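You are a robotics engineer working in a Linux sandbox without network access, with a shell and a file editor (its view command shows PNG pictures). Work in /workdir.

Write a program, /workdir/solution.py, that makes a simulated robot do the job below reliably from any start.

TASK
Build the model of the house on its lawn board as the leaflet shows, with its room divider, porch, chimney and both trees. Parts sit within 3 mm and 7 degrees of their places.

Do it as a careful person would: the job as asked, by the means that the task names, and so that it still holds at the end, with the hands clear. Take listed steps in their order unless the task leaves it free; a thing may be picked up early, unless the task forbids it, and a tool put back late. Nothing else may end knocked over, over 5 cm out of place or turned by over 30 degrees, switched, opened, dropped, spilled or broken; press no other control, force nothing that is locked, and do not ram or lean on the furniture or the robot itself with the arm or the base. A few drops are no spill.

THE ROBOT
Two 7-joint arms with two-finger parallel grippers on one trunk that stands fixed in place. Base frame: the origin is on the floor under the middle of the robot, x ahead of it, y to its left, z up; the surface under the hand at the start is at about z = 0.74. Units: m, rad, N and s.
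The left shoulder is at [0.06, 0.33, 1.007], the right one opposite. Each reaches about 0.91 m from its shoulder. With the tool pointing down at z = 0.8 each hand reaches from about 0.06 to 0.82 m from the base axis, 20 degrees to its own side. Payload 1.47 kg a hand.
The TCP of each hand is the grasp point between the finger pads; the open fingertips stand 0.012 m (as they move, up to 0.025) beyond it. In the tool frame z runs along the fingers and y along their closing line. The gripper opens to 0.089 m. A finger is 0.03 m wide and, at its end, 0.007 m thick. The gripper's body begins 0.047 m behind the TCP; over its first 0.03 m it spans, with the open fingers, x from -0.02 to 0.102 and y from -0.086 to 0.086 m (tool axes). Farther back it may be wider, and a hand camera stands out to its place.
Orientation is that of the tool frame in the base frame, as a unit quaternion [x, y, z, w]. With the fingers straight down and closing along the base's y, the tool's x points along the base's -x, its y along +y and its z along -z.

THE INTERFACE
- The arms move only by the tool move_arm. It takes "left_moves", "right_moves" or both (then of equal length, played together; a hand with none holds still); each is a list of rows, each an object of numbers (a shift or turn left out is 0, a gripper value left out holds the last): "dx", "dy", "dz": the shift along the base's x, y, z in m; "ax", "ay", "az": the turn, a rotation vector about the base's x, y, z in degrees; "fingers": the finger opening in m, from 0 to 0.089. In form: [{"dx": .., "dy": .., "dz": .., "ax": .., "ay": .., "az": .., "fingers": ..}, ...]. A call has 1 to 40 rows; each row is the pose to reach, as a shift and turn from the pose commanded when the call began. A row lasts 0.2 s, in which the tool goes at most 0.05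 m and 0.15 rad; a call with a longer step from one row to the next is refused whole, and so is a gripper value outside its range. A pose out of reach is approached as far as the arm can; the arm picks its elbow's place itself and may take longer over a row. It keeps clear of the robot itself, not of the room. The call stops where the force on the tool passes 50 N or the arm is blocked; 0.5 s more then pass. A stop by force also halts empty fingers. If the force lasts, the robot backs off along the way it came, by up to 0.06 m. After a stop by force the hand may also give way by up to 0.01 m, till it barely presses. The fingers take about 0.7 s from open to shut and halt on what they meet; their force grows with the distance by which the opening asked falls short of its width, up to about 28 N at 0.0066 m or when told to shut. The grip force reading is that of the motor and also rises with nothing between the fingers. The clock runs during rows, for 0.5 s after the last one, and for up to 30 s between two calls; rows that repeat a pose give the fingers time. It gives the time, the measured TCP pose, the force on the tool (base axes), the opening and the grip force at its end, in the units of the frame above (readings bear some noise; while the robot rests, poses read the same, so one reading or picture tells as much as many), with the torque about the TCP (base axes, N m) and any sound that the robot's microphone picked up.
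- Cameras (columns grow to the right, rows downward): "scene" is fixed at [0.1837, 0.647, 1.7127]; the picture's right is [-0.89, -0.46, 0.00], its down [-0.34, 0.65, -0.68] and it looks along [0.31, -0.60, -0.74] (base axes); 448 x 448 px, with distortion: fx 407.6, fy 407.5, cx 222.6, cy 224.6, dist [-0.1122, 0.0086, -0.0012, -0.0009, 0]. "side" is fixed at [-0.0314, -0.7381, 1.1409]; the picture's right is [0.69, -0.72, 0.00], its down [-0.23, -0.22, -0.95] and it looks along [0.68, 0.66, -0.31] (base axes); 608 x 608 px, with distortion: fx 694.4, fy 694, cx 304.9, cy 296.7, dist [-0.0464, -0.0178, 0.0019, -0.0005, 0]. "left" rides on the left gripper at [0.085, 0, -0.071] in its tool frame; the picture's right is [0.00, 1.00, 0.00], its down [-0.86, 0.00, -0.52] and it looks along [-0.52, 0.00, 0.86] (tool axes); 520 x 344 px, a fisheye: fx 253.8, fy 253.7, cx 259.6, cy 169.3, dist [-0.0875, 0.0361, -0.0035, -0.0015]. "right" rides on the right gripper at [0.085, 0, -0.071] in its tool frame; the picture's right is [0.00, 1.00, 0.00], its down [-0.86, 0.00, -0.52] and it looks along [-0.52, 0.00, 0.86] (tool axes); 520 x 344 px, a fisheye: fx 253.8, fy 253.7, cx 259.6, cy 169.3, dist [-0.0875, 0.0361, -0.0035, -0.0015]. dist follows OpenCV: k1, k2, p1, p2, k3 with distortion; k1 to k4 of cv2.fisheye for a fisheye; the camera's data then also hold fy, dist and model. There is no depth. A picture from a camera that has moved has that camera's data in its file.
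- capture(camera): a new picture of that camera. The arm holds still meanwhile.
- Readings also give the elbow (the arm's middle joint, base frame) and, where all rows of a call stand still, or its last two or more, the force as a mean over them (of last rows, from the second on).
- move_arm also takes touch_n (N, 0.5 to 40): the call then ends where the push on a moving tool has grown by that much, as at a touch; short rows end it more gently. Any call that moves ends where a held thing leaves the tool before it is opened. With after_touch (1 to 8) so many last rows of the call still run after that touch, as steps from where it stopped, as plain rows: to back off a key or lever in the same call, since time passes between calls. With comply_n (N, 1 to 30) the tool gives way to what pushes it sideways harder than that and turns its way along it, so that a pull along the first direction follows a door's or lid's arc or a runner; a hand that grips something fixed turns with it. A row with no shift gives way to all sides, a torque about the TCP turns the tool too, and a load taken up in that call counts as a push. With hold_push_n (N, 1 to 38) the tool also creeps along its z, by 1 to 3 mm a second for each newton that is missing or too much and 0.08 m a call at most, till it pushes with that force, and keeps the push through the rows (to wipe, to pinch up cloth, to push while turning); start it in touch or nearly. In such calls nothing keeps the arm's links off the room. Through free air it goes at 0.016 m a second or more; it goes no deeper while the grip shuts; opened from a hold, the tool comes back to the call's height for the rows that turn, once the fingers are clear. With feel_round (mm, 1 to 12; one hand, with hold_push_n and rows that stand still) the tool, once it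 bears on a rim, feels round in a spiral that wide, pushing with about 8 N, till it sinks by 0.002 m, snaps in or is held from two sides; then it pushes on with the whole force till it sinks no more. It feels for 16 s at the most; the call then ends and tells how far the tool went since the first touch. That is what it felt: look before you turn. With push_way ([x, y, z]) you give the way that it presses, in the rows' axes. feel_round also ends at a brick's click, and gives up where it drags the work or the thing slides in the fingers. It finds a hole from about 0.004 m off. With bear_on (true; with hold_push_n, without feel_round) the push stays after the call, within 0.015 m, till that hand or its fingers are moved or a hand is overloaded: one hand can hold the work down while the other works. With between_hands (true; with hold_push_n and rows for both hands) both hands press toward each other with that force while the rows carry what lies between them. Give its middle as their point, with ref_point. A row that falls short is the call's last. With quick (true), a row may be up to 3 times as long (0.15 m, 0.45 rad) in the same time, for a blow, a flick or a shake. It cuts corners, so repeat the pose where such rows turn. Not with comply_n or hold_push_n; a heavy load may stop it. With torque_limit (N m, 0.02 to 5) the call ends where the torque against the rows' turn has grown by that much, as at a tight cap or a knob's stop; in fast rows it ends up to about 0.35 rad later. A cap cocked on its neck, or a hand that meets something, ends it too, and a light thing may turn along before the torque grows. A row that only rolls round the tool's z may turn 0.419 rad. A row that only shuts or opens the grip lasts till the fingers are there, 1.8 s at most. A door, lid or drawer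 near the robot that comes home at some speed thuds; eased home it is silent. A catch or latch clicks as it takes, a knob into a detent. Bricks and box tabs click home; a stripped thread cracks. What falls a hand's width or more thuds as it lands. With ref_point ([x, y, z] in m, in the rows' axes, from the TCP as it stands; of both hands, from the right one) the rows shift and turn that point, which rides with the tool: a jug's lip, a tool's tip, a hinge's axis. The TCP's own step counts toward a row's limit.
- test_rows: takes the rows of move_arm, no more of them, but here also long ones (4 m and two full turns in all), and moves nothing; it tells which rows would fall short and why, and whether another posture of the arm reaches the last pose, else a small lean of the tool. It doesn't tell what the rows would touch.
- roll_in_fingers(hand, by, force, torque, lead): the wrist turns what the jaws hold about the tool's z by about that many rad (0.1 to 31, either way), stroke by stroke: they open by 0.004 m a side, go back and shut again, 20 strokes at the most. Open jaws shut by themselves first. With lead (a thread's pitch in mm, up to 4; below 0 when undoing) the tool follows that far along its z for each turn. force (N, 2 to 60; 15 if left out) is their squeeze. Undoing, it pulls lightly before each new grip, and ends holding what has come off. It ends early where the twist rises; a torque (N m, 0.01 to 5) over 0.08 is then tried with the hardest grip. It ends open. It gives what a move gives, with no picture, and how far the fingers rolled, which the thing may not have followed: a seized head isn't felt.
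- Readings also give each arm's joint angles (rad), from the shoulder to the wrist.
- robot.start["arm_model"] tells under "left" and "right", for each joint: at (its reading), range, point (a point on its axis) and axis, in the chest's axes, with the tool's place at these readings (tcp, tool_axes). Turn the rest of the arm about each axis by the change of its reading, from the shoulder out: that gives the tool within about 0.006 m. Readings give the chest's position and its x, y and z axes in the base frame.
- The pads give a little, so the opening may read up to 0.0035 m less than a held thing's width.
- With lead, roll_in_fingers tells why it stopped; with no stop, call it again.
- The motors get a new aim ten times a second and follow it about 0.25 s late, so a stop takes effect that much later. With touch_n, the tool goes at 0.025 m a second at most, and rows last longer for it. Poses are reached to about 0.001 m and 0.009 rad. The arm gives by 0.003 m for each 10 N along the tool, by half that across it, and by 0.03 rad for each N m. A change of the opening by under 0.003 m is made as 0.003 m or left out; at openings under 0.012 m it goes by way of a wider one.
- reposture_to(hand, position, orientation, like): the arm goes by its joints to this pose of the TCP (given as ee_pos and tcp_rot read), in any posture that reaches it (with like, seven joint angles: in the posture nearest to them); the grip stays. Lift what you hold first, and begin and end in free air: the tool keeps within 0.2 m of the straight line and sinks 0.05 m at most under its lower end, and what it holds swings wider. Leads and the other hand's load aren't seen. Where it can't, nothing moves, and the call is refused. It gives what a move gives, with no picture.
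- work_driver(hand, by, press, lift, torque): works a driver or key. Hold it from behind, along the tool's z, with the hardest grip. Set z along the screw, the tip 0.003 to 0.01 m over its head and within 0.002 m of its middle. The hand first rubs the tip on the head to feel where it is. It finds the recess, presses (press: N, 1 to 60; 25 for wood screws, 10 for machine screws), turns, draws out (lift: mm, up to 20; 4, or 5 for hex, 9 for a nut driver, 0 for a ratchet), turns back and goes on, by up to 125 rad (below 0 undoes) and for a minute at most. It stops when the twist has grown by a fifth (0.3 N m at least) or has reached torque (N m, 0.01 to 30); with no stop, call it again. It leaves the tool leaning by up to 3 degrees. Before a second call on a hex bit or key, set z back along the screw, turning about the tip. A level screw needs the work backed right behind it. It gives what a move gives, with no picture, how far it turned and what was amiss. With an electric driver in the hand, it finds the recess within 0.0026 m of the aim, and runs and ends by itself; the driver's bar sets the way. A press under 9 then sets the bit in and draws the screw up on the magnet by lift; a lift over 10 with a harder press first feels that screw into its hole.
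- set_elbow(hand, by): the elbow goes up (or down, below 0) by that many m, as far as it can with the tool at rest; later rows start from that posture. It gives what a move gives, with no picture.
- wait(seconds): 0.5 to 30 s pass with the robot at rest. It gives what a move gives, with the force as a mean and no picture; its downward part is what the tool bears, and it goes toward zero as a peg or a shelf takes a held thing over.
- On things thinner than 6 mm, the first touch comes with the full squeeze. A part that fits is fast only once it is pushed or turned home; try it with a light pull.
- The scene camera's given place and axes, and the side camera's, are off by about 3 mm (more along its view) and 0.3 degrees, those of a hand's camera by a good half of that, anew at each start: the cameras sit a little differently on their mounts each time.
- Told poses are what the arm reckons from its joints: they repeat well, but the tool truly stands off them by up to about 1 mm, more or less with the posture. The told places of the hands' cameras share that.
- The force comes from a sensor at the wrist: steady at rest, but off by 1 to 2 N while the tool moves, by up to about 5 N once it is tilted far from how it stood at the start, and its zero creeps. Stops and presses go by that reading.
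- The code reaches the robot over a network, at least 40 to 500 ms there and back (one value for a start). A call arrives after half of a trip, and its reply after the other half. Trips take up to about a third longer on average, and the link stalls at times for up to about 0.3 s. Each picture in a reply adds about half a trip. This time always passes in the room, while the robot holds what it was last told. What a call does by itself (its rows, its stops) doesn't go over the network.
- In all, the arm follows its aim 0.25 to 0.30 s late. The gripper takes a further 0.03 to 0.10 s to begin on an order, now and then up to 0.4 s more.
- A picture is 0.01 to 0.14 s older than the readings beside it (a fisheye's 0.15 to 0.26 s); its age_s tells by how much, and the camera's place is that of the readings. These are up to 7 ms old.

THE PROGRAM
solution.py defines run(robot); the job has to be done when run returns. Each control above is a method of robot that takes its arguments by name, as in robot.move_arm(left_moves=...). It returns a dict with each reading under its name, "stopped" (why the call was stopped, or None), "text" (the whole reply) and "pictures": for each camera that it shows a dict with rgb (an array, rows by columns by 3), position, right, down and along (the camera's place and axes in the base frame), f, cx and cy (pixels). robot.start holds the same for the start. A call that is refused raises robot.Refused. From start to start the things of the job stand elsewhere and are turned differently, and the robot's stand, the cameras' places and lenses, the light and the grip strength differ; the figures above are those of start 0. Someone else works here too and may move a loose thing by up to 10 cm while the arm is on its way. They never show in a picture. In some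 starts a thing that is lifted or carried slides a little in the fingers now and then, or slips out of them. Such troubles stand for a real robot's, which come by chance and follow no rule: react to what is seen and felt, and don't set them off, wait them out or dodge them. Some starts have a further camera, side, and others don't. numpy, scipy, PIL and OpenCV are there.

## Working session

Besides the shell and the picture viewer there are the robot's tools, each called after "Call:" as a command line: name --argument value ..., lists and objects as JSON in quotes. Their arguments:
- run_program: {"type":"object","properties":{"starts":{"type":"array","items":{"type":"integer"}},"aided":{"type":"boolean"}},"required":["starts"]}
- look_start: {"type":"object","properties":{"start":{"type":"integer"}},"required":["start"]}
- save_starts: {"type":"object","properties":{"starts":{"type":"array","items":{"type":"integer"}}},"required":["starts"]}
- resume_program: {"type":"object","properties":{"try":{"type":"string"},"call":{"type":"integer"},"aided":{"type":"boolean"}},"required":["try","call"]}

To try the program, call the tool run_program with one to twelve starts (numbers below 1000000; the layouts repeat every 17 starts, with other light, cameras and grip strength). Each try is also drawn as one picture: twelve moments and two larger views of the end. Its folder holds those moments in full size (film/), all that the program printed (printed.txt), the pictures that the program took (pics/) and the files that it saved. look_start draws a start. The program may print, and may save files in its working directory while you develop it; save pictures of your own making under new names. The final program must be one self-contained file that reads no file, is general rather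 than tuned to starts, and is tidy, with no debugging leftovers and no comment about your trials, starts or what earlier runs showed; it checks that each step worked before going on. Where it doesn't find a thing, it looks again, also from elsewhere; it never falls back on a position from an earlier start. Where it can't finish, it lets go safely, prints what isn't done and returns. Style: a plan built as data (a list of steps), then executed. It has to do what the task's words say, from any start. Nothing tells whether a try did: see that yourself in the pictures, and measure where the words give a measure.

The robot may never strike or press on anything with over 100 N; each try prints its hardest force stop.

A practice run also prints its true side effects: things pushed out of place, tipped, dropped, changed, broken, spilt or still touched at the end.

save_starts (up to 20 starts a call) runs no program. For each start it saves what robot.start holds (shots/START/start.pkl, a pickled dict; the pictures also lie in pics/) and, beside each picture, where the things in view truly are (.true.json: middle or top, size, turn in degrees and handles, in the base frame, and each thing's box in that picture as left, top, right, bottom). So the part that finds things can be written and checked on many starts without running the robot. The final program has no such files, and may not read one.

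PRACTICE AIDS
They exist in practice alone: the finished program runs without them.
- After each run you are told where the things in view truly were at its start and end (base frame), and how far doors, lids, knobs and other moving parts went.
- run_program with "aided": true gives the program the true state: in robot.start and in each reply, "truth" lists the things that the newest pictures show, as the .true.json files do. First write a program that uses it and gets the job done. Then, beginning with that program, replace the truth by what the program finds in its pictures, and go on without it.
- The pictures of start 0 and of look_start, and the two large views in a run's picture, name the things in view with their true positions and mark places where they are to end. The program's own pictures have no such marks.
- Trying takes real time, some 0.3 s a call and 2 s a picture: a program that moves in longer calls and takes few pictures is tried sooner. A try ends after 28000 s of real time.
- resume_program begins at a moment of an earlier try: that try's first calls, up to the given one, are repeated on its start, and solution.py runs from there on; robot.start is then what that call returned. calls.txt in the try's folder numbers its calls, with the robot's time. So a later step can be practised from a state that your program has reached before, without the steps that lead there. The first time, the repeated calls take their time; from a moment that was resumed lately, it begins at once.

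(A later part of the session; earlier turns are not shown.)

View /workdir/view/a.png

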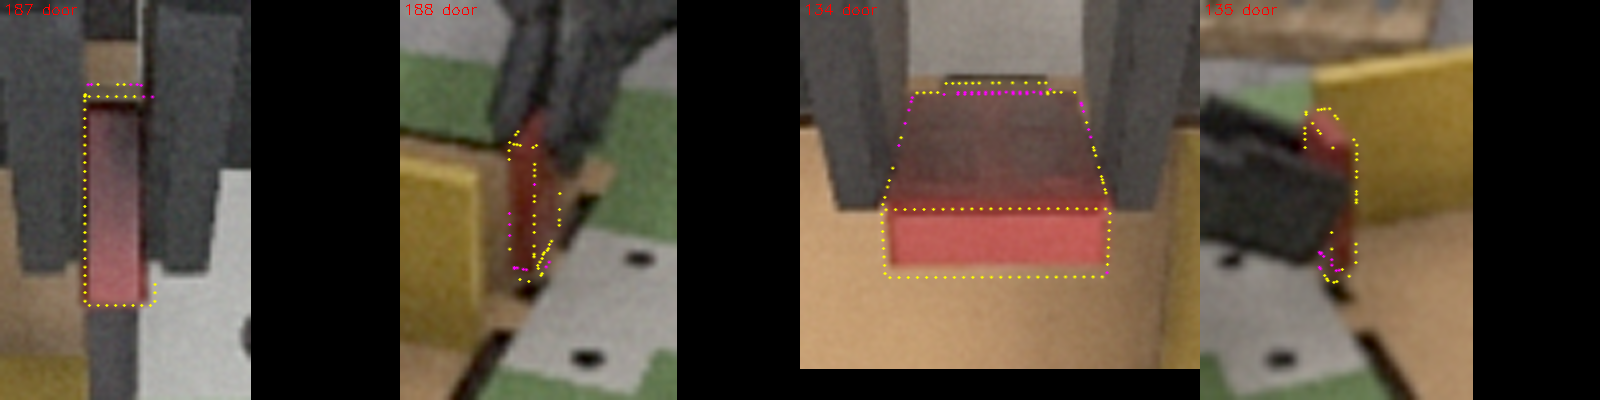

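```bash
cd /workdir; ls; ls dev src; wc -l src/*; cat /tmp/fn.log | tail -30; ps aux | grep python | head
```

```text
data
dev
pics
runs
shots
solution.py
src
start0
view
dev:
b1.py
b2.py
b3.py
bench.py
build.py
cal.pkl
cal_board.pkl
case.py
ck.py
ed.py
ex1.py
ex2.py
ex3.py
ex4.py
ex5.py
ex6.py
ex7.py
exlib.py
feats.py
finds.pkl
finds.py
firs.pkl
fx.py
fy.py
g1.py
g2.py
g3.py
g4.py
g5.py
geo.py
grab.py
hb.py
hr.py
kin.py
lay.py
lg.sh
mk.py
mont.py
patch.py
pl.py
poses.pkl
post.py
replay.py
rot.py
s1.py
sb.py
sg.py
show.py
sights.py
sim.py
simall.sh
slides.py
sr.py
summ.py
sv.py
t1.py
t10.py
t11.py
t12.py
t13.py
t2.py
t3.py
t4.py
t5.py
t6.py
t7.py
t8.py
t9.py
tr.py
tv.py
vis.py
x.py

src:
1_geometry.py
2_models.py
3_vision.py
4_arms.py
5_scene.py
6_planner.py
7_job.py
   215 src/1_geometry.py
   218 src/2_models.py
   389 src/3_vision.py
   182 src/4_arms.py
   254 src/5_scene.py
   407 src/6_planner.py
   610 src/7_job.py
  2275 total
ok   14.0_0352_column_search 4 old [391.   1.] new [3. 0.] tilt 90
ok   14.0_0363_column_search 4 old [444.   4.] new [2. 0.] tilt 90
BAD  14.10_0639_column_search 4 old [488.  91.] new [356.  90.] tilt 0
agent    10923  0.0  0.0   4320  2632 ?        S    08:02   0:00 grep python
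```

```bash
cd /workdir; cat src/1_geometry.py src/2_models.py
```

```text
"""Builds the model house on its lawn board, in the order of the leaflet.

The program keeps a small 3D model of every part, fits these models to the pictures of the
two hand cameras, and plans each grasp against them.  Lengths are in metres, except in the
part drawings and wherever MM stands beside a number.
"""
import itertools
from contextlib import suppress
from dataclasses import dataclass
from functools import cached_property, lru_cache

import cv2
import numpy as np
from scipy.optimize import linprog
from scipy.spatial import ConvexHull
from scipy.spatial.transform import Rotation

MM = 1e-3
X, Y, Z = np.eye(3)
HANDS = ("left", "right")


class Trouble(Exception):
    """A step did not work out as planned."""


# ---------------------------------------------------------------------------- geometry

def unit(vectors):
    return vectors / (np.linalg.norm(vectors, axis=-1, keepdims=True) + 1e-12)


def turn(vectors):
    """Rotation matrices of rotation vectors."""
    return Rotation.from_rotvec(vectors).as_matrix()


def turn_vector(matrices):
    return Rotation.from_matrix(matrices).as_rotvec()


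def about(axis, degrees):
    return turn(np.radians(degrees) * np.asarray(axis, float))


def pose(position=(0, 0, 0), rotation=np.eye(3)):
    matrix = np.eye(4)
    matrix[:3, :3], matrix[:3, 3] = rotation, position
    return matrix


def inverse(frame):
    return pose(-frame[:3, :3].T @ frame[:3, 3], frame[:3, :3].T)


def apply(frame, points):
    return points @ frame[:3, :3].T + frame[:3, 3]


def shifted(frame, shift):
    return pose(frame[:3, 3] + shift, frame[:3, :3])


def turned(frame, rotation, pivot):
    return pose(pivot + rotation @ (frame[:3, 3] - pivot), rotation @ frame[:3, :3])


def between(first, second, share):
    rotation = turn(share * turn_vector(second[:3, :3] @ first[:3, :3].T)) @ first[:3, :3]
    return pose((1 - share) * first[:3, 3] + share * second[:3, 3], rotation)


def trace(corners, step, angle=7.5):
    """Poses in small steps along straight lines through these ones, without the first."""
    path = []
    for first, second in zip(corners, corners[1:]):
        count = int(np.max(np.divide(gap(first, second), (step, angle)))) + 1
        path += [between(first, second, (k + 1) / count) for k in range(count)]
    return path


def gap(first, second):
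    """Distance and angle in degrees between two poses."""
    angle = np.linalg.norm(turn_vector(second[:3, :3] @ first[:3, :3].T))
    return np.linalg.norm(second[:3, 3] - first[:3, 3]), np.degrees(angle)


def slant(first, second):
    """Angle in degrees between two unit vectors."""
    return np.degrees(np.arccos(np.clip(first @ second, -1, 1)))


def swing(first, second):
    """The smallest rotation that takes one unit vector to another."""
    return about(unit(np.cross(first, second)), slant(first, second))


def upright(frame):
    return pose(frame[:3, 3], swing(frame[:3, 2], Z) @ frame[:3, :3])


class Solid:
    """A convex body of one colour, given by its corners in millimetres."""

    def __init__(self, corners, colour):
        self.corners, self.colour = np.array(corners, float) * MM, colour
        hull = ConvexHull(self.corners)
        normals = hull.equations[:, :3]
        kinds, face = np.unique(np.argmax(normals @ normals.T > 0.99999, axis=1), return_inverse=True)
        self.planes = hull.equations[kinds]
        self.triangles, self.normals = self.corners[hull.simplices], normals
        self.edges = [(*self.corners[np.delete(hull.simplices[i], k)], normals[i], normals[j])
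                      for i, others in enumerate(hull.neighbors) for k, j in enumerate(others)
                      if face[i] < face[j]]


def box(xs, ys, zs, colour):
    return Solid(list(itertools.product(xs, ys, zs)), colour)


def plate(outline, ys, colour):
    """A plate with this outline in x and z."""
    return Solid([(x, y, z) for x, z in outline for y in ys], colour)


def lathe(profile, colour, middle=(0, 0), sides=20):
    """A round body from pairs of radius and height."""
    angles = np.arange(sides) * 2 * np.pi / sides
    return Solid([(middle[0] + r * np.cos(a), middle[1] + r * np.sin(a), z)
                  for r, z in profile for a in angles], colour)


class Shape:
    """A union of solids, with points along its edges and on its surface."""

    def __init__(self, solids, spacing=3 * MM):
        self.planes = np.vstack([solid.planes for solid in solids])
        counts = [len(solid.planes) for solid in solids]
        self.firsts = np.cumsum([0] + counts[:-1])
        self.owner = np.repeat(np.arange(len(solids)), counts)
        self.colours = np.array([COLOUR_NAMES.index(solid.colour) for solid in solids])
        corners = np.vstack([solid.corners for solid in solids])
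        self.hull = corners[ConvexHull(corners).vertices]
        self.middle = (corners.min(0) + corners.max(0)) / 2
        self.radius = np.linalg.norm(corners - self.middle, axis=1).max()
        random = np.random.default_rng(0)
        self._sample_edges(solids, spacing, random)
        self._sample_surface(solids, spacing, random)

    def _sample_edges(self, solids, spacing, random):
        rows = []
        for start, end, first, second in (edge for solid in solids for edge in solid.edges):
            length = np.linalg.norm(end - start)
            count = max(1, round(length / spacing * 2))
            for share in (np.arange(count) + 0.5) / count:
                rows.append([*(start + share * (end - start)), *unit(end - start), *first, *second,
                             length / count * random.random() ** -1])
        rows = np.array(rows)
        rows = rows[self.depth(rows[:, :3]) > -0.3 * MM]
        self.edge_points, self.edge_ways = rows[:, :3], rows[:, 3:6]
        self.edge_normals, self.edge_rank = (rows[:, 6:9], rows[:, 9:12]), rows[:, 12]
        self.edge_sharp = np.sum(rows[:, 6:9] * rows[:, 9:12], axis=1) < 0.8

    def _sample_surface(self, solids, spacing, random):
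        triangles = np.vstack([solid.triangles for solid in solids])
        normals = np.vstack([solid.normals for solid in solids])
        colours = np.repeat(self.colours, [len(solid.triangles) for solid in solids])
        sides = triangles[:, 1:] - triangles[:, :1]
        areas = np.linalg.norm(np.cross(sides[:, 0], sides[:, 1]), axis=1) / 2
        count = max(600, int(areas.sum() / spacing ** 2))
        chosen = random.choice(len(areas), count, p=areas / areas.sum())
        points = np.einsum("nk,nkd->nd", random.dirichlet(np.ones(3), count), triangles[chosen])
        outer = self.depth(points + 0.01 * MM * normals[chosen]) > 0
        self.points, self.normals = points[outer], normals[chosen][outer]
        self.point_colours, self.area = colours[chosen][outer], areas.sum() * outer.mean()
        self.cloud = np.vstack([self.points, self.edge_points[self.edge_sharp][::2], self.hull])
        self.centre = self.points.mean(axis=0)

    def facing(self, way):
        """Points on the faces and edges that are turned some way."""
        edges = np.maximum(*(normals @ way for normals in self.edge_normals)) > 0.3
        return np.vstack([self.points[self.normals @ way > 0.3], self.edge_points[edges]])

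    def depth(self, points):
        """Roughly how far the points lie outside the shape; below zero they are inside."""
        heights = points @ self.planes[:, :3].T + self.planes[:, 3]
        return np.maximum.reduceat(heights, self.firsts, axis=1).min(axis=1)

    def cast(self, origin, ways):
        """Distance, colour and surface normal where rays meet the shape."""
        slopes = ways @ self.planes[:, :3].T
        slopes[slopes == 0] = 1e-12
        reach = -(origin @ self.planes[:, :3].T + self.planes[:, 3]) / slopes
        entries = np.where(slopes < 0, reach, -np.inf)
        enter = np.maximum.reduceat(entries, self.firsts, axis=1)
        leave = np.minimum.reduceat(np.where(slopes > 0, reach, np.inf), self.firsts, axis=1)
        enter[(enter > leave) | (enter < 0)] = np.inf
        solid = enter.argmin(axis=1)
        plane = np.where(self.owner == solid[:, None], entries, -np.inf).argmax(axis=1)
        return enter.min(axis=1), self.colours[solid], self.planes[plane, :3]


def within(corners, frame, cloud, margin):
    """Those points of a cloud that lie in the box round some corners, in the frame of these corners."""
    outer = apply(frame, corners)
    for axis in (2, 1, 0):
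        values = cloud[:, axis]
        cloud = cloud[(values > outer[:, axis].min() - 2 * abs(margin)) & (values < outer[:, axis].max() + 2 * abs(margin))]
    points = apply(inverse(frame), cloud)
    return points[np.all((points > corners.min(axis=0) - margin) & (points < corners.max(axis=0) + margin), axis=1)]


def touches(shape, frame, cloud, margin):
    points = within(shape.hull, frame, cloud, margin)
    return bool(len(points)) and shape.depth(points).min() < margin


# ---------------------------------------------------------------------------- the kit

# Mean and spread of log(red / green), log(blue / green) and log brightness, against the table.
COLOURS = {
    "table": (0.0, 0.0, -0.1, 0.018, 0.018, 0.17),
    "lawn": (-0.26, -0.5, -0.45, 0.03, 0.05, 0.18),
    "soil": (0.2, -0.2, -1.35, 0.06, 0.09, 0.2),
    "floor": (0.23, -0.4, -0.2, 0.025, 0.04, 0.2),
    "white": (0.01, -0.045, 0.0, 0.018, 0.028, 0.28),
    "hole": (0.15, -0.28, -1.3, 0.15, 0.2, 0.45),
    "wood": (0.2, -0.32, -0.3, 0.03, 0.045, 0.28),
    "yellow": (0.22, -0.96, -0.45, 0.04, 0.13, 0.28),
    "cream": (0.06, -0.15, -0.25, 0.027, 0.04, 0.33),
    "blue": (-0.13, 0.09, -0.45, 0.027, 0.03, 0.3),
    "pane": (-0.05, 0.04, -0.8, 0.06, 0.07, 0.33),
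    "red": (0.8, -0.15, -0.8, 0.13, 0.1, 0.3),
    "brick": (0.47, -0.14, -0.7, 0.08, 0.045, 0.25),
    "stone": (0.0, -0.03, -0.2, 0.018, 0.022, 0.25),
    "slate": (-0.05, 0.08, -0.65, 0.02, 0.027, 0.22),
    "orange": (0.5, -0.63, -0.5, 0.05, 0.07, 0.28),
    "bark": (0.22, -0.25, -0.85, 0.07, 0.08, 0.28),
    "needles": (-0.33, -0.24, -0.9, 0.05, 0.05, 0.25),
    "black": (0.01, -0.03, -1.4, 0.04, 0.06, 0.25),
}
COLOUR_NAMES = list(COLOURS)

FOOT = 8            # how deep a foot goes into its slot
BOARD_HEIGHT = 20
STAND_HEIGHT = 18
PITCH = 36 / 55     # slope of the roof
RIDGE = 48.5        # height of the roof's underside, at the ridge, over its lowest edge


def patch(xs, ys, colour, layer=1):
    """A coloured rectangle on a level face."""
    return box(xs, ys, (-1, 0.02 * layer), colour)


def bore(middle, radius):
    return lathe([(radius, -1), (radius, 0.06)], "hole", middle, sides=12)


def slot(middle, length, width=8):
    (x, y), a, b = middle, length / 2 + 0.1, width / 2 + 0.1
    return patch((x - a, x + a), (y - b, y + b), "hole", layer=3)


def tab(middle, length, width=8, colour="wood", height=FOOT + 1):
    rings = [(-1, 0), (0, 3), (0, height)]
    return Solid([(middle + i * (length / 2 + less), j * (width / 2 + less), z)
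                  for less, z in rings for i in (-1, 1) for j in (-1, 1)], colour)


def window(x):
    return box((x - 10.8, x + 10.8), (-4.1, 4.1), (34.3, 58), "pane")


def post(radius, height, colour):
    return lathe([(radius - 1, 0), (radius, 3), (radius, height)], colour)


def board_shape():
    solids = [box((-150, 150), (-100, 100), (-BOARD_HEIGHT, 0), "soil"),
              patch((-150, 150), (-100, 100), "lawn"), patch((-85.2, 85.2), (-30.1, 80.1), "floor", 2),
              patch((-40.2, 40.2), (-72, -30.1), "white", 2), patch((-16.2, 16.2), (-100, -72), "white", 2),
              slot((0, 76), 120), slot((0, -26), 16), slot((-35, 25), 8, 60), slot((50, 53), 18, 18)]
    for side in (-1, 1):
        solids += [slot((81 * side, 25), 8, 80), slot((43 * side, -26), 40),
                   bore((28 * side, -54), 5.2), bore((122 * side, -55), 4.1)]
    return Shape(solids, spacing=5 * MM)


def roof_shape():
    def slab(section, side, ys, colour):
        return Solid([(x, side * y, RIDGE - PITCH * y + z) for x, z in section for y in ys], colour)

    solids = [box((-96, 96), (-4.8, 4.8), (RIDGE, 63), "slate"),
              slab(itertools.product((40, 60), (4.6, 5.7)), 1, (18, 38), "hole")]
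    for side in (-1, 1):
        solids.append(slab(itertools.product((-96, 96), (0, 5.6)), side, (0, 66.2), "slate"))
        solids += [slab([(86 * end, 1), (92 * end, 1), (92 * end, -5.2), (91 * end, -5.2)], side, (0, 66), "white")
                   for end in (-1, 1)]
    return Shape(solids, spacing=4 * MM)


def make_shapes():
    ball = [(19 * np.sin(a), 45 - 19 * np.cos(a)) for a in np.linspace(0.15, np.pi - 0.15, 10)]
    tiers = [[(17, 26.3), (17, 34.3), (8.5, 46)], [(13.5, 44.5), (13.5, 51.5), (7, 66)],
             [(9, 64), (9, 69.5), (2.5, 85)]]
    return {
        "board": board_shape(),
        "rack": Shape([box((-82, 82), (-110, 110), (-STAND_HEIGHT, 0), "wood"),
                       slot((0, -88), 60), slot((-43, -44), 40), slot((43, -44), 40),
                       slot((0, 0), 120), slot((0, 44), 80), slot((0, 88), 80)], spacing=5 * MM),
        "holder": Shape([box((-80, 80), (-50, 50), (-STAND_HEIGHT, 0), "wood"),
                         slot((-56, -28), 16), bore((0, -28), 5.2), bore((56, -28), 5.2),
                         bore((-56, 28), 4.1), bore((0, 28), 4.1), slot((56, 28), 18, 18)], spacing=4 * MM),
        "divider": Shape([box((-46.5, 46.5), (-4, 4), (FOOT, 68), "yellow"), tab(0, 60)]),
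        "door": Shape([box((-12, 12), (-4, 4), (FOOT, 52), "red"), tab(0, 16)], spacing=2 * MM),
        "doorway wall": Shape([box((-76.5, -13), (-4, 4), (FOOT, 75), "cream"),
                               box((13, 76.5), (-4, 4), (FOOT, 75), "cream"),
                               box((-20, 20), (-4, 4), (54, 75), "cream"),
                               tab(-43, 40), tab(43, 40), window(-52), window(52)]),
        "window wall": Shape([box((-76.5, 76.5), (-4, 4), (FOOT, 75), "cream"), tab(0, 120),
                              window(-50), window(0), window(50)]),
        "gable": Shape([plate([(-55, FOOT), (55, FOOT), (55, 75), (0, 111), (-55, 75)], (-4, 4), "blue"),
                        tab(0, 80), window(0)]),
        "column": Shape([post(5, 56, "white"), lathe([(2.6, 55), (2.6, 61.5), (1.8, 64)], "white", sides=12)],
                        spacing=2 * MM),
        "canopy": Shape([box((-23, 23), (-40, 40), (0, 10), "slate")]
                        + [lathe([(2.9, -0.06), (2.9, 10.06)], "hole", (0, y), 12) for y in (-28, 28)]),
        "roof": roof_shape(),
        "chimney": Shape([tab(0, 17.7, 17.7, "brick", 132), box((-11, 11), (-11, 11), (130.5, 136), "stone")]),
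        "maple": Shape([post(4, 28, "bark"), lathe(ball, "orange", sides=24)], spacing=2 * MM),
        "fir": Shape([post(4, 28, "bark")] + [lathe(tier, "needles") for tier in tiers], spacing=2 * MM),
    }


SHAPES = make_shapes()
ROUND = ("column", "maple", "fir")
TURNS_ALIKE = {"roof": 1, "chimney": 4, **dict.fromkeys(ROUND, 24)}

# The ways in which a part can lie on a level surface: turns away from upright.
LYING = {"gable": [(X, 90), (Y, 90), (Y, 147)], "column": [(Y, 90)], "chimney": [(Y, 89)],
         "canopy": [(Y, 90), (X, 90)], "fir": [(Y, 101), (Y, 64)], "maple": [(Y, 70)],
         "roof": [(X, 145), (X, -145), (X, 180)]}


def socket(x, y, degrees=0, z=-FOOT):
    """The pose of a part on a board or stand, from millimetres."""
    return pose(np.array([x, y, z]) * MM, about(Z, degrees))


STOCK = {
    "rack": [("divider", socket(0, -88)), ("doorway wall", socket(0, -44)), ("window wall", socket(0, 0)),
             ("gable", socket(0, 44)), ("gable", socket(0, 88))],
    "holder": [("door", socket(-56, -28)), ("column", socket(0, -28)), ("column", socket(56, -28)),
               ("chimney", socket(56, 28))],
}
TREE_SOCKETS = [socket(-56, 28), socket(0, 28)]


class Thing:
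    """Something on the table and where it is believed to be; it moves with its base, if it has one."""

    def __init__(self, name, shape, local=None, base=None):
        self.name, self.shape, self.local, self.base = name, shape, local, base
        self.grasped = None     # its pose in the fingers when they took it
        self.last, self.misses = None, []       # where it went astray, and where it was sought in vain since

    @property
    def frame(self):
        return self.local if self.base is None else self.base.frame @ self.local

    @frame.setter
    def frame(self, frame):
        self.local = frame if self.base is None else inverse(self.base.frame) @ frame

    @property
    def middle(self):
        return apply(self.frame, self.shape.middle)

    def attach(self, base):
        frame, self.base = self.frame, base
        self.frame = frame

    def lose(self):
        """Forgets where it is, except that it won't be far."""
        self.last, self.misses = self.frame, []
        self.base = self.local = None

    def doubt(self):
        """Forgets where it is, as it may never have been there."""
        self.misses.append(self.middle)
        self.base = self.local = None

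    def odds(self, points):
        """How likely it is to have its middle at these points, from 0 to 1."""
        far = 0 if self.last is None else np.linalg.norm(points[..., :2] - self.last[:2, 3], axis=-1) / 0.2
        missed = sum(np.linalg.norm(points - miss, axis=-1) < 0.03 for miss in self.misses)
        return 0.4 ** missed / (1 + far ** 2)

    def symmetries(self):
        count = TURNS_ALIKE.get(self.name, 2)
        return np.array([pose(rotation=about(Z, 360 * k / count)) for k in range(count)])

    def attitudes(self):
        """The rotations in which it can rest on the table."""
        return [np.eye(3), *(about(*way) for way in LYING.get(self.name, [(X, 90), (Y, 90), (X, 180)]))]

    def nearness(self, attitude):
        """The cosine of the angle by which it would have to tip to get into an attitude."""
        return np.max(self.symmetries()[:, :3, :3] @ self.frame[2, :3] @ attitude[2])

    def resting(self, rotation, level):
        """The pose over the origin in which it touches a level surface."""
        return pose((0, 0, level - (self.shape.hull @ rotation[2]).min()), rotation)

    def sits(self, base, place):
        """Whether it is in some place on a base; if so, it is from now on taken to be exactly there."""
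        if self.local is None or np.any(np.greater(self.error(base.frame @ place), (2.7 * MM, 5))):
            return False
        self.base, self.local = base, place
        return True

    def is_under(self, others):
        """Whether one of some other things keeps it from being lifted."""
        return any(touches(self.shape, shifted(self.frame, Z * lift * MM), apply(other.frame, other.shape.cloud), -MM)
                   for other in others for lift in (8, 16, 24, 32))

    def error(self, goal):
        """Distance and angle from a pose, allowing for its symmetry."""
        distance = np.linalg.norm(self.middle - apply(goal, self.shape.middle))
        if self.name in ROUND:
            return distance, slant(self.frame[:3, 2], goal[:3, 2])
        return distance, min(gap(self.frame, goal @ symmetry)[1] for symmetry in self.symmetries())
```

```bash
cd /workdir; cat src/3_vision.py
```

```text
# ---------------------------------------------------------------------------- the gripper

def finger_reach(opening):
    """How far the fingertips stand beyond the TCP."""
    return np.sqrt(0.055 ** 2 - (opening / 2 - 0.009) ** 2) - 0.0292


@lru_cache(maxsize=None)
def finger_shape(opening):
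    """The two fingers in the tool's frame."""
    inner, tip = opening / 2 / MM + 0.2, finger_reach(opening) / MM - 2.5
    outline = [(-16, tip - 40), (16, tip - 40), (16, tip - 2.7), (13.3, tip), (-13.3, tip), (-16, tip - 2.7)]
    return Shape([solid for side in (-1, 1) for solid in (
        plate(outline, (side * inner, side * (inner + 5.9)), "black"),
        box((-8, 8), (side * (inner + 4), side * (inner + 12.7)), (tip - 40, tip - 8), "black"))])


def gripper_boxes(opening):
    """Boxes around the fingers, knuckles, body, camera and wrist: lower and upper corners."""
    inner, tip = opening / 2 / MM, finger_reach(opening) / MM
    boxes = []
    for half, ys, zs in ((15, (0, 7), (tip - 42, tip)), (10, (0, 14), (tip - 42, tip - 8)),
                         (18, (3, 20), (tip - 58, tip - 41)), (18, (3, 34), (-50, tip - 52)),
                         (12, (3, 44), (-60, tip - 59))):
        for side in (-1, 1):
            low, high = sorted(side * (inner + y) for y in ys)
            boxes.append([(-half, low, zs[0]), (half, high, zs[1])])
    boxes += [[(-22, -58, -75), (22, 58, -46)], [(-38, -58, -140), (38, 58, -70)],
              [(66, -24, -98), (106, 24, -56)], [(30, -10, -135), (85, 10, -85)],
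              [(-68, -24, -135), (-30, 24, -95)], [(-48, -48, -200), (48, 48, -135)],
              [(-85, -85, -310), (85, 85, -200)]]
    return np.array(boxes) * MM


@lru_cache(maxsize=None)
def gripper_shade(opening):
    """All of the gripper that can hide something from a camera, fingers apart."""
    boxes = gripper_boxes(opening)[4:-1] / MM
    return Shape([box(*zip(*corners), "black") for corners in boxes], spacing=20 * MM)


# ---------------------------------------------------------------------------- vision

COLOUR_TABLE = np.array(list(COLOURS.values()))
TABLE_COLOUR, WHITE, BLACK = map(COLOUR_NAMES.index, ("table", "white", "black"))
UNKNOWN = -1
COARSE = 2          # pixels to a cell of the colour maps


class View:
    """One picture of a hand camera."""

    def __init__(self, picture, correction):
        axes = np.array([picture["right"], picture["down"], picture["along"]]).T
        self.frame = pose(picture["position"], Rotation.from_matrix(axes).as_matrix()) @ correction
        self.image = np.asarray(picture["rgb"], np.float32)
        self.focal = np.array([picture["f"], picture.get("fy", picture["f"])])
        self.centre = np.array([picture["cx"], picture["cy"]])
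        self.distortion = np.append(np.asarray(picture["dist"])[::-1], 1)
        self.grey, self.table, self.grippers = None, None, []
        self._maps = None

    @property
    def origin(self):
        return self.frame[:3, 3]

    def project(self, points):
        local = (points - self.origin) @ self.frame[:3, :3]
        aside = np.hypot(local[..., 0], local[..., 1]) + 1e-12
        angle = np.minimum(np.arctan2(aside, local[..., 2]), 1.5)
        scale = angle * np.polyval(self.distortion, angle ** 2) / aside
        return local[..., :2] * scale[..., None] * self.focal + self.centre

    def rays(self, pixels):
        flat = (pixels - self.centre) / self.focal
        bent = np.linalg.norm(flat, axis=-1, keepdims=True)
        angles = np.linspace(0, 1.5, 300)
        angle = np.interp(bent, angles * np.polyval(self.distortion, angles ** 2), angles)
        return np.concatenate([unit(flat) * np.sin(angle), np.cos(angle)], axis=-1) @ self.frame[:3, :3].T

    def shows(self, pixels, border=0):
        size = np.array(self.image.shape[1::-1]) - 1
        inside = np.all((pixels >= border) & (pixels <= size - border), axis=-1)
        return inside & (np.linalg.norm(pixels - self.centre, axis=-1) < 250 - border)

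    def colours(self, pixels):
        maps = pixels.astype(np.float32)
        return cv2.remap(self.image, maps[..., 0], maps[..., 1], cv2.INTER_LINEAR,
                         borderMode=cv2.BORDER_REPLICATE)

    def tints(self, colours):
        logs = np.log(colours * (140 / self.grey) + 6) - np.log(146)
        return np.stack([logs[..., 0] - logs[..., 1], logs[..., 2] - logs[..., 1], logs.mean(axis=-1)], axis=-1)

    def likeness(self, colours, kinds, shade=0):
        """How much colours look like those of the kit, from 0 to 1; shade is an allowance for dark ones."""
        table = COLOUR_TABLE[kinds]
        misfit = self.tints(colours) - table[..., :3]
        misfit = np.sum((misfit / table[..., 3:] / (1 + shade * np.maximum(-misfit[..., 2:], 0))) ** 2, axis=-1)
        return np.where(kinds == UNKNOWN, 0.5, 1 / (1 + (misfit / 9) ** 2))

    def cast(self, rays, things):
        """Distance, colour and surface normal of what the model holds along these rays."""
        distance = np.where(rays[:, 2] < -0.05, (self.table - self.origin[2]) / np.minimum(rays[:, 2], -0.05), 9.0)
        colour = np.where(distance < 9, TABLE_COLOUR, UNKNOWN)
        normal = np.tile(Z, (len(rays), 1))
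        for thing in dict.fromkeys((*things, *self.grippers)):
            towards = thing.middle - self.origin
            near = np.flatnonzero(towards @ towards - np.maximum(rays @ towards, 0) ** 2 < thing.shape.radius ** 2)
            if len(near):
                rotation = thing.frame[:3, :3]
                reach, kind, facing = thing.shape.cast(apply(inverse(thing.frame), self.origin), rays[near] @ rotation)
                first = reach < distance[near]
                near = near[first]
                distance[near], normal[near] = reach[first], facing[first] @ rotation.T
                colour[near] = kind[first]
        return distance, colour, normal

    def balance(self, things, widths, with_tint):
        """Adjusts grey, the table's colour in this picture, by those pixels that look as expected."""
        pixels = np.mgrid[10:self.image.shape[1]:12, 10:self.image.shape[0]:12].reshape(2, -1).T
        rays = self.rays(pixels)
        distance, kinds, _ = self.cast(rays, things)
        usable = self.shows(pixels, 8) & (kinds != BLACK) & (distance < 0.6) \
            & (self.origin[0] + distance * rays[:, 0] > 0.42)
        colours = self.colours(pixels[None])[0][usable]
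        for width in widths:
            misfit = self.tints(colours) - COLOUR_TABLE[kinds[usable], :3]
            alike = (np.abs(misfit[:, :2]).max(axis=1) < width) & (colours[:, 1] > 50)
            if alike.sum() > 20:
                red, blue, bright = np.median(misfit[alike], axis=0)
                self.grey = self.grey * np.exp(bright + with_tint * (np.array([red, 0, blue]) - (red + blue) / 3))

    def maps(self):
        """Rays of a coarse grid of pixels, which are in the picture, their likeness to each colour, and which gleam."""
        if self._maps is None:
            small = cv2.resize(self.image, None, fx=1 / COARSE, fy=1 / COARSE, interpolation=cv2.INTER_AREA)
            cells = np.stack(np.meshgrid(*map(np.arange, small.shape[1::-1])), axis=-1)
            pixels = (cells + 0.5) * COARSE - 0.5
            likeness = self.likeness(small[:, :, None], np.arange(len(COLOURS)))
            brightness = self.tints(small)[..., 2].astype(np.float32)
            gleam = np.minimum(brightness, cv2.morphologyEx(brightness, cv2.MORPH_TOPHAT, np.ones((10, 10)))) > 0.12
            self._maps = self.rays(pixels), self.shows(pixels), likeness.astype(np.float32), gleam
        return self._maps


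def find_edges(view, thing, things, reach, shade=0):
    """Points on a thing's visible edges, their sideways directions in pixels per metre, how many
    pixels that way the picture has its edge, and how much each can be trusted."""
    shape = thing.shape
    sight = apply(inverse(thing.frame), view.origin) - shape.edge_points
    first, second = (np.sum(normals * sight, axis=1) > 0 for normals in shape.edge_normals)
    span = np.linalg.norm(np.cross(shape.edge_ways, sight), axis=1) / np.sum(sight ** 2, axis=1)
    spacing = 4 if shape.radius > 0.09 else 2
    keep = ((first != second) | (first & shape.edge_sharp)) & (shape.edge_rank * span * view.focal[0] > spacing)
    points, ways = apply(thing.frame, shape.edge_points[keep]), shape.edge_ways[keep] @ thing.frame[:3, :3].T
    keep = view.shows(view.project(points), 4)
    points, ways = points[keep], ways[keep]

    sight = points - view.origin
    distance = np.linalg.norm(sight, axis=1)
    aside = unit(np.cross(sight, ways))
    nudge = aside * (distance * 1.5 / view.focal[0])[:, None]
    hit = view.cast(unit(np.vstack([sight, sight - nudge, sight + nudge])), things)
    depth, kinds, normals = (np.split(values, 3) for values in hit)
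    differ = (kinds[1] != kinds[2]) | (np.sum(normals[1] * normals[2], axis=1) < 0.8) \
        | (np.abs(depth[1] - depth[2]) > 0.01)
    keep = (depth[0] > distance - 0.5 * MM) & differ & ((kinds[1] != BLACK) | (kinds[2] != BLACK))
    if not keep.any():
        return np.zeros((0, 3)), np.zeros((0, 3)), np.zeros(0), np.zeros(0), np.zeros(0, bool)
    points, ways, aside, before, after = (v[keep] for v in (points, ways, aside, kinds[1], kinds[2]))

    pixels = view.project(points)
    along = unit(view.project(points + 0.1 * MM * ways) - pixels)
    across = along[:, ::-1] * [1, -1]
    scale = np.sum((view.project(points + 0.1 * MM * aside) - pixels) * across, axis=1) / (0.1 * MM)
    across *= np.sign(scale)[:, None]
    steps = np.arange(-reach - 2.5, reach + 2.6, 0.5)
    lines = pixels[:, None] + steps[:, None] * across[:, None]
    colours = sum(view.colours(lines + k * along[:, None]) for k in (-1, 0, 1)) / 3
    change = np.linalg.norm(colours[:, 4:] - colours[:, :-4], axis=2)
    lower, middle, upper = change[:, 2:-4], change[:, 3:-3], change[:, 4:-2]
    likely = (view.likeness(colours[:, :-10], before[:, None], shade) + 0.1) \
        * (view.likeness(colours[:, 10:], after[:, None], shade) + 0.1)
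    worth = middle / (middle + 20) * np.sqrt(likely) * ((middle >= lower) & (middle > upper) & (middle > 5))
    best = np.arange(len(points)), np.argmax(worth / (1 + (steps[5:-5] / reach) ** 2), axis=1)
    finer = 0.25 * (lower - upper)[best] / np.minimum((lower + upper - 2 * middle)[best], -1e-6)
    offsets = steps[5:-5][best[1]] + np.clip(finer, -0.25, 0.25)
    return points, aside * np.abs(scale)[:, None], offsets, worth[best], before != after


class Freedom:
    """Things, or a camera, that may be off as one: by about shift (mm) and tilt (degrees)."""

    def __init__(self, members, shift, tilt, axes=np.eye(3), pivot=None):
        self.members, self.axes = members, axes
        self.pivot = members[0].middle if pivot is None else pivot
        self.spread = np.r_[np.ones(3) * MM * shift, np.ones(3) * np.radians(tilt)]

    def slopes(self, points, ways):
        return np.hstack([ways @ self.axes, np.cross(points - self.pivot, ways) @ self.axes])

    def moved(self, frame, change):
        return shifted(turned(frame, turn(self.axes @ change[3:]), self.pivot), self.axes @ change[:3])


def fit(freedoms, views, things, reaches=(8, 5, 3, 2, 2)):
    """Moves things and cameras until the model's edges lie on those in the pictures.

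    Gives, for each of the things, how many of its edge points were found and how many were sought.
    """
    starts = {member: member.frame for freedom in freedoms for member in freedom.members}
    movers = [member for member in starts if isinstance(member, Thing)]
    pairs, things = list(itertools.product(views, movers)), [*movers, *things]
    stiffness = np.diag(np.concatenate([freedom.spread for freedom in freedoms]) ** -2)
    change = np.zeros(len(stiffness))
    for reach in reaches:
        found = [find_edges(view, thing, things, reach) for view, thing in pairs]
        slopes = np.vstack([np.hstack([each.slopes(*edges[:2]) * ((thing in each.members) - (view in each.members))
                                       for each in freedoms]) for (view, thing), edges in zip(pairs, found)])
        offsets, worth, distinct = (np.concatenate([edges[k] for edges in found]) for k in (2, 3, 4))
        step = np.zeros(len(change))
        for width in np.geomspace(reach, max(0.7, reach / 4), 5):
            weights = worth / (1 + ((offsets - slopes @ step) / width) ** 2) ** 2
            step = np.linalg.solve(slopes.T @ (slopes * weights[:, None]) + stiffness,
                                   slopes.T @ (weights * offsets) - stiffness @ change)
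        change += step
        for member, frame in starts.items():
            for freedom, share in zip(freedoms, change.reshape(-1, 6)):
                frame = freedom.moved(frame, share) if member in freedom.members else frame
            member.frame = frame
    agree = distinct & (np.abs(offsets - slopes @ step) < 1.3) & (worth > 0.15)
    owners = np.repeat([movers.index(thing) for _, thing in pairs], [len(edges[0]) for edges in found])
    return {thing: np.array([agree[owners == k].sum(), distinct[owners == k].sum()]) for k, thing in enumerate(movers)}


def contrasts(view, thing, things, count=400):
    """For spots all over what can be seen of a thing: by how much its colour fits the picture better than that of
    what is behind it, from -1 to 1, and what share of its outline each stands for."""
    shape, frame = thing.shape, thing.frame
    sight = apply(frame, shape.points[:count]) - view.origin
    shares = -np.sum(unit(sight) * (shape.normals[:count] @ frame[:3, :3].T), axis=1)
    sight, kinds, shares = (each[shares > 0] for each in (sight, shape.point_colours[:count], shares))
    depth, behind, _ = view.cast(unit(sight), [other for other in things if other is not thing])
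    pixels = view.project(view.origin + sight)
    colours = view.colours(pixels[None])[0]
    seen = view.shows(pixels) & (depth > np.linalg.norm(sight, axis=1) - 0.5 * MM)
    return view.likeness(colours, kinds, 1.2) - view.likeness(colours, behind, 1.2), seen * shares / shares.sum()


def support(thing, views, things):
    """How well the pictures bear out a thing, by its edges and its colours; one edge point counts about 1."""
    total = 0
    for view in views:
        offsets, worth, distinct = find_edges(view, thing, things, 2, shade=1.2)[2:]
        total += distinct @ (2 * worth * np.exp(-offsets ** 2 / 2) - 0.6) + 100 * np.dot(*contrasts(view, thing, things))
    return total


def see_through(thing, views, things):
    """The largest share of a thing's outline in which a picture shows what should be behind it."""
    return max(shares @ (gains < -0.4) for gains, shares in (contrasts(view, thing, things) for view in views))


def visible(view, points, things):
    sight = points - view.origin
    free = view.cast(unit(sight), things)[0] > np.linalg.norm(sight, axis=1) - 1.5 * MM
    return free & view.shows(view.project(points))


def colour_match(group, views, things, count=200):
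    """The share of a group's visible surface that has the right colour, and its size in pixels."""
    right = size = 0
    for view, thing in itertools.product(views, group):
        shape, frame = thing.shape, thing.frame
        points, normals = apply(frame, shape.points[:count]), shape.normals[:count] @ frame[:3, :3].T
        sight = view.origin - points
        pixels = np.maximum(np.sum(sight * normals, axis=1), 0) / np.linalg.norm(sight, axis=1) ** 3 \
            * shape.area / count * view.focal[0] ** 2 * visible(view, points, [*group, *things])
        right += pixels @ view.likeness(view.colours(view.project(points)[None])[0], shape.point_colours[:count])
        size += pixels.sum()
    return right / max(size, 1), size


class Evidence:
    """How much better a group of things would explain a picture, within some bounds, than the rest of the model."""

    def __init__(self, view, others, bounds):
        self.view = view
        self.rays, valid, likeness, gleam = view.maps()
        depth, colour, _ = view.cast(self.rays.reshape(-1, 3), others)
        self.depth, colour = depth.reshape(valid.shape), colour.reshape(valid.shape)
        spots = (view.origin + self.rays * self.depth[..., None])[..., :2]
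        self.inside = np.all((spots > bounds[0]) & (spots < bounds[1] + 0.03), axis=-1)
        outline = cv2.morphologyEx(colour.astype(np.int16), cv2.MORPH_GRADIENT, np.ones((3, 3), np.uint8)) > 0
        expected = np.take_along_axis(likeness, colour[..., None], axis=2)
        gain = likeness - np.maximum(expected, 0.35)
        gain[gleam & (likeness[..., WHITE] > 0.3) & np.isin(colour, (TABLE_COLOUR, WHITE)), WHITE] = 0.65
        doubtful = outline | (spots[..., 0] < bounds[0, 0])
        self.gain = np.where(doubtful[..., None], np.minimum(gain, 0), gain) * (valid & (colour != BLACK))[..., None]

    def seeds(self, colour):
        """Origins and directions of the rays to the cells that have this colour and are unexplained."""
        cells = cv2.erode((self.gain[..., colour] > 0.3).astype(np.uint8), np.ones((2, 2), np.uint8))
        rays = self.rays[(cells > 0) & self.inside]
        return np.hstack([np.tile(self.view.origin, (len(rays), 1)), rays])

    def score(self, points, normals, colours, areas):
        """The gain, in pixels, from surface points of several trial poses."""
        view = self.view
        sight = view.origin - points
        distance = np.linalg.norm(sight, axis=-1)
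        cells = np.floor((view.project(points) + 0.5) / COARSE).astype(int)
        column, row = (np.clip(cells[..., k], 0, self.depth.shape[1 - k] - 1) for k in (0, 1))
        seen = (column == cells[..., 0]) & (row == cells[..., 1]) & (distance < self.depth[row, column] + 0.006)
        pixels = np.maximum(np.sum(sight * normals, axis=-1), 0) / distance ** 3 * areas * view.focal[0] ** 2
        return np.sum(self.gain[row, column, colours] * pixels * seen, axis=-1)


class Search:
    """Looks for a group of things by their colours, trying many poses of the first of them."""

    def __init__(self, group, views, things, bounds):
        self.bounds, self.random = bounds, np.random.default_rng(int(views[-1].image.sum()))
        self.evidence = [Evidence(view, [thing for thing in things if thing not in group], bounds) for view in views]
        self.places = [np.eye(4) if thing is group[0] else inverse(group[0].frame) @ thing.frame for thing in group]
        count = 150 if len(group) == 1 else 80
        parts = [(apply(place, shape.points[:count]), shape.normals[:count] @ place[:3, :3].T,
                  shape.point_colours[:count], np.full(count, shape.area / count))
                 for place, shape in zip(self.places, (thing.shape for thing in group))]
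        self.points, self.normals, self.colours, self.areas = map(np.concatenate, zip(*parts))
        self.middle, self.is_round = group[0].shape.middle, TURNS_ALIKE.get(group[0].name, 2) > 2
        self.odds = group[0].odds
        self.axis = np.outer((0, 2), self.middle)

    def rate(self, frames):
        """The gain, in pixels, at each of these poses."""
        rotations = np.swapaxes(frames[:, :3, :3], 1, 2)
        points, normals = self.points @ rotations + frames[:, None, :3, 3], self.normals @ rotations
        return np.sum([each.score(points, normals, self.colours, self.areas) for each in self.evidence], axis=0)

    def guesses(self, rests, count=4000):
        """Poses, turned and slid from resting ones, that cover a pixel of one of the group's main colours."""
        shares = np.bincount(self.colours, self.areas * (self.colours != COLOUR_NAMES.index("soil")))
        colours, found = np.flatnonzero(shares > 0.4 * shares.max()), [np.zeros((0, 4, 4))]
        for colour in colours:
            seeds = np.vstack([each.seeds(colour) for each in self.evidence])
            if len(seeds):
                seeds, frames, points = (self.random.choice(each, count // len(colours))
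                                         for each in (seeds, rests, self.points[self.colours == colour]))
                frames[:, :3, :3] = turn(self.random.uniform(0, 2 * np.pi, (len(frames), 1)) * Z) @ frames[:, :3, :3]
                points = np.einsum("nij,nj->ni", frames[:, :3, :3], points)
                reach = (points[:, 2] + frames[:, 2, 3] - seeds[:, 2]) / seeds[:, 5]
                frames[:, :2, 3] = (seeds[:, :3] + reach[:, None] * seeds[:, 3:] - points)[:, :2]
                found.append(frames)
        return np.concatenate(found)

    def best(self, frames, count):
        """The few of these poses that gain most, within the bounds, unlike each other and spread out; best first."""
        middles = frames[:, :3, :3] @ self.middle + frames[:, :3, 3]
        inside = np.all((middles[:, :2] > self.bounds[0]) & (middles[:, :2] < self.bounds[1]), axis=1)
        frames, middles, chosen = frames[inside], middles[inside], []
        gains = self.rate(frames) if len(frames) else np.zeros(0)
        for k in np.argsort(-np.minimum(gains, gains * self.odds(middles)))[:2000]:
            rivals = [other for other in chosen if np.linalg.norm(middles[other] - middles[k]) < 0.06]
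            if len(chosen) < count and len(rivals) < count / 2 and all(self.differ(*frames[[k, other]]) for other in rivals):
                chosen.append(k)
        return frames[chosen]

    def differ(self, first, second):
        """Whether two poses are unlike, whichever way the thing is turned round its own axis."""
        return np.abs(apply(first, self.axis) - apply(second, self.axis)).max() > 0.012 \
            or not self.is_round and abs(first[:3, 0] @ second[:3, 0]) < 0.92

    def improve(self, frames, shift, tilt, keep=12, rounds=7, tries=30):
        """Lets the best few poses climb by ever smaller random steps; best first."""
        best = self.best(frames, keep)
        for size in np.geomspace(1, 0.12, rounds) if len(best) else ():
            steps = self.random.normal(size=(len(best) * tries, 6)) * np.r_[np.array(shift) * MM, np.radians(tilt)] * size
            steps[::tries] = 0
            trials = np.repeat(best, tries, axis=0)
            middles = trials[:, :3, :3] @ self.middle + trials[:, :3, 3] + steps[:, :3]
            trials[:, :3, :3] = turn(steps[:, 3:]) @ trials[:, :3, :3]
            trials[:, :3, 3] = middles - trials[:, :3, :3] @ self.middle
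            gains = self.rate(trials).reshape(len(best), tries)
            best = trials.reshape(len(best), tries, 4, 4)[np.arange(len(best)), gains.argmax(axis=1)]
        return self.best(best, keep)
```

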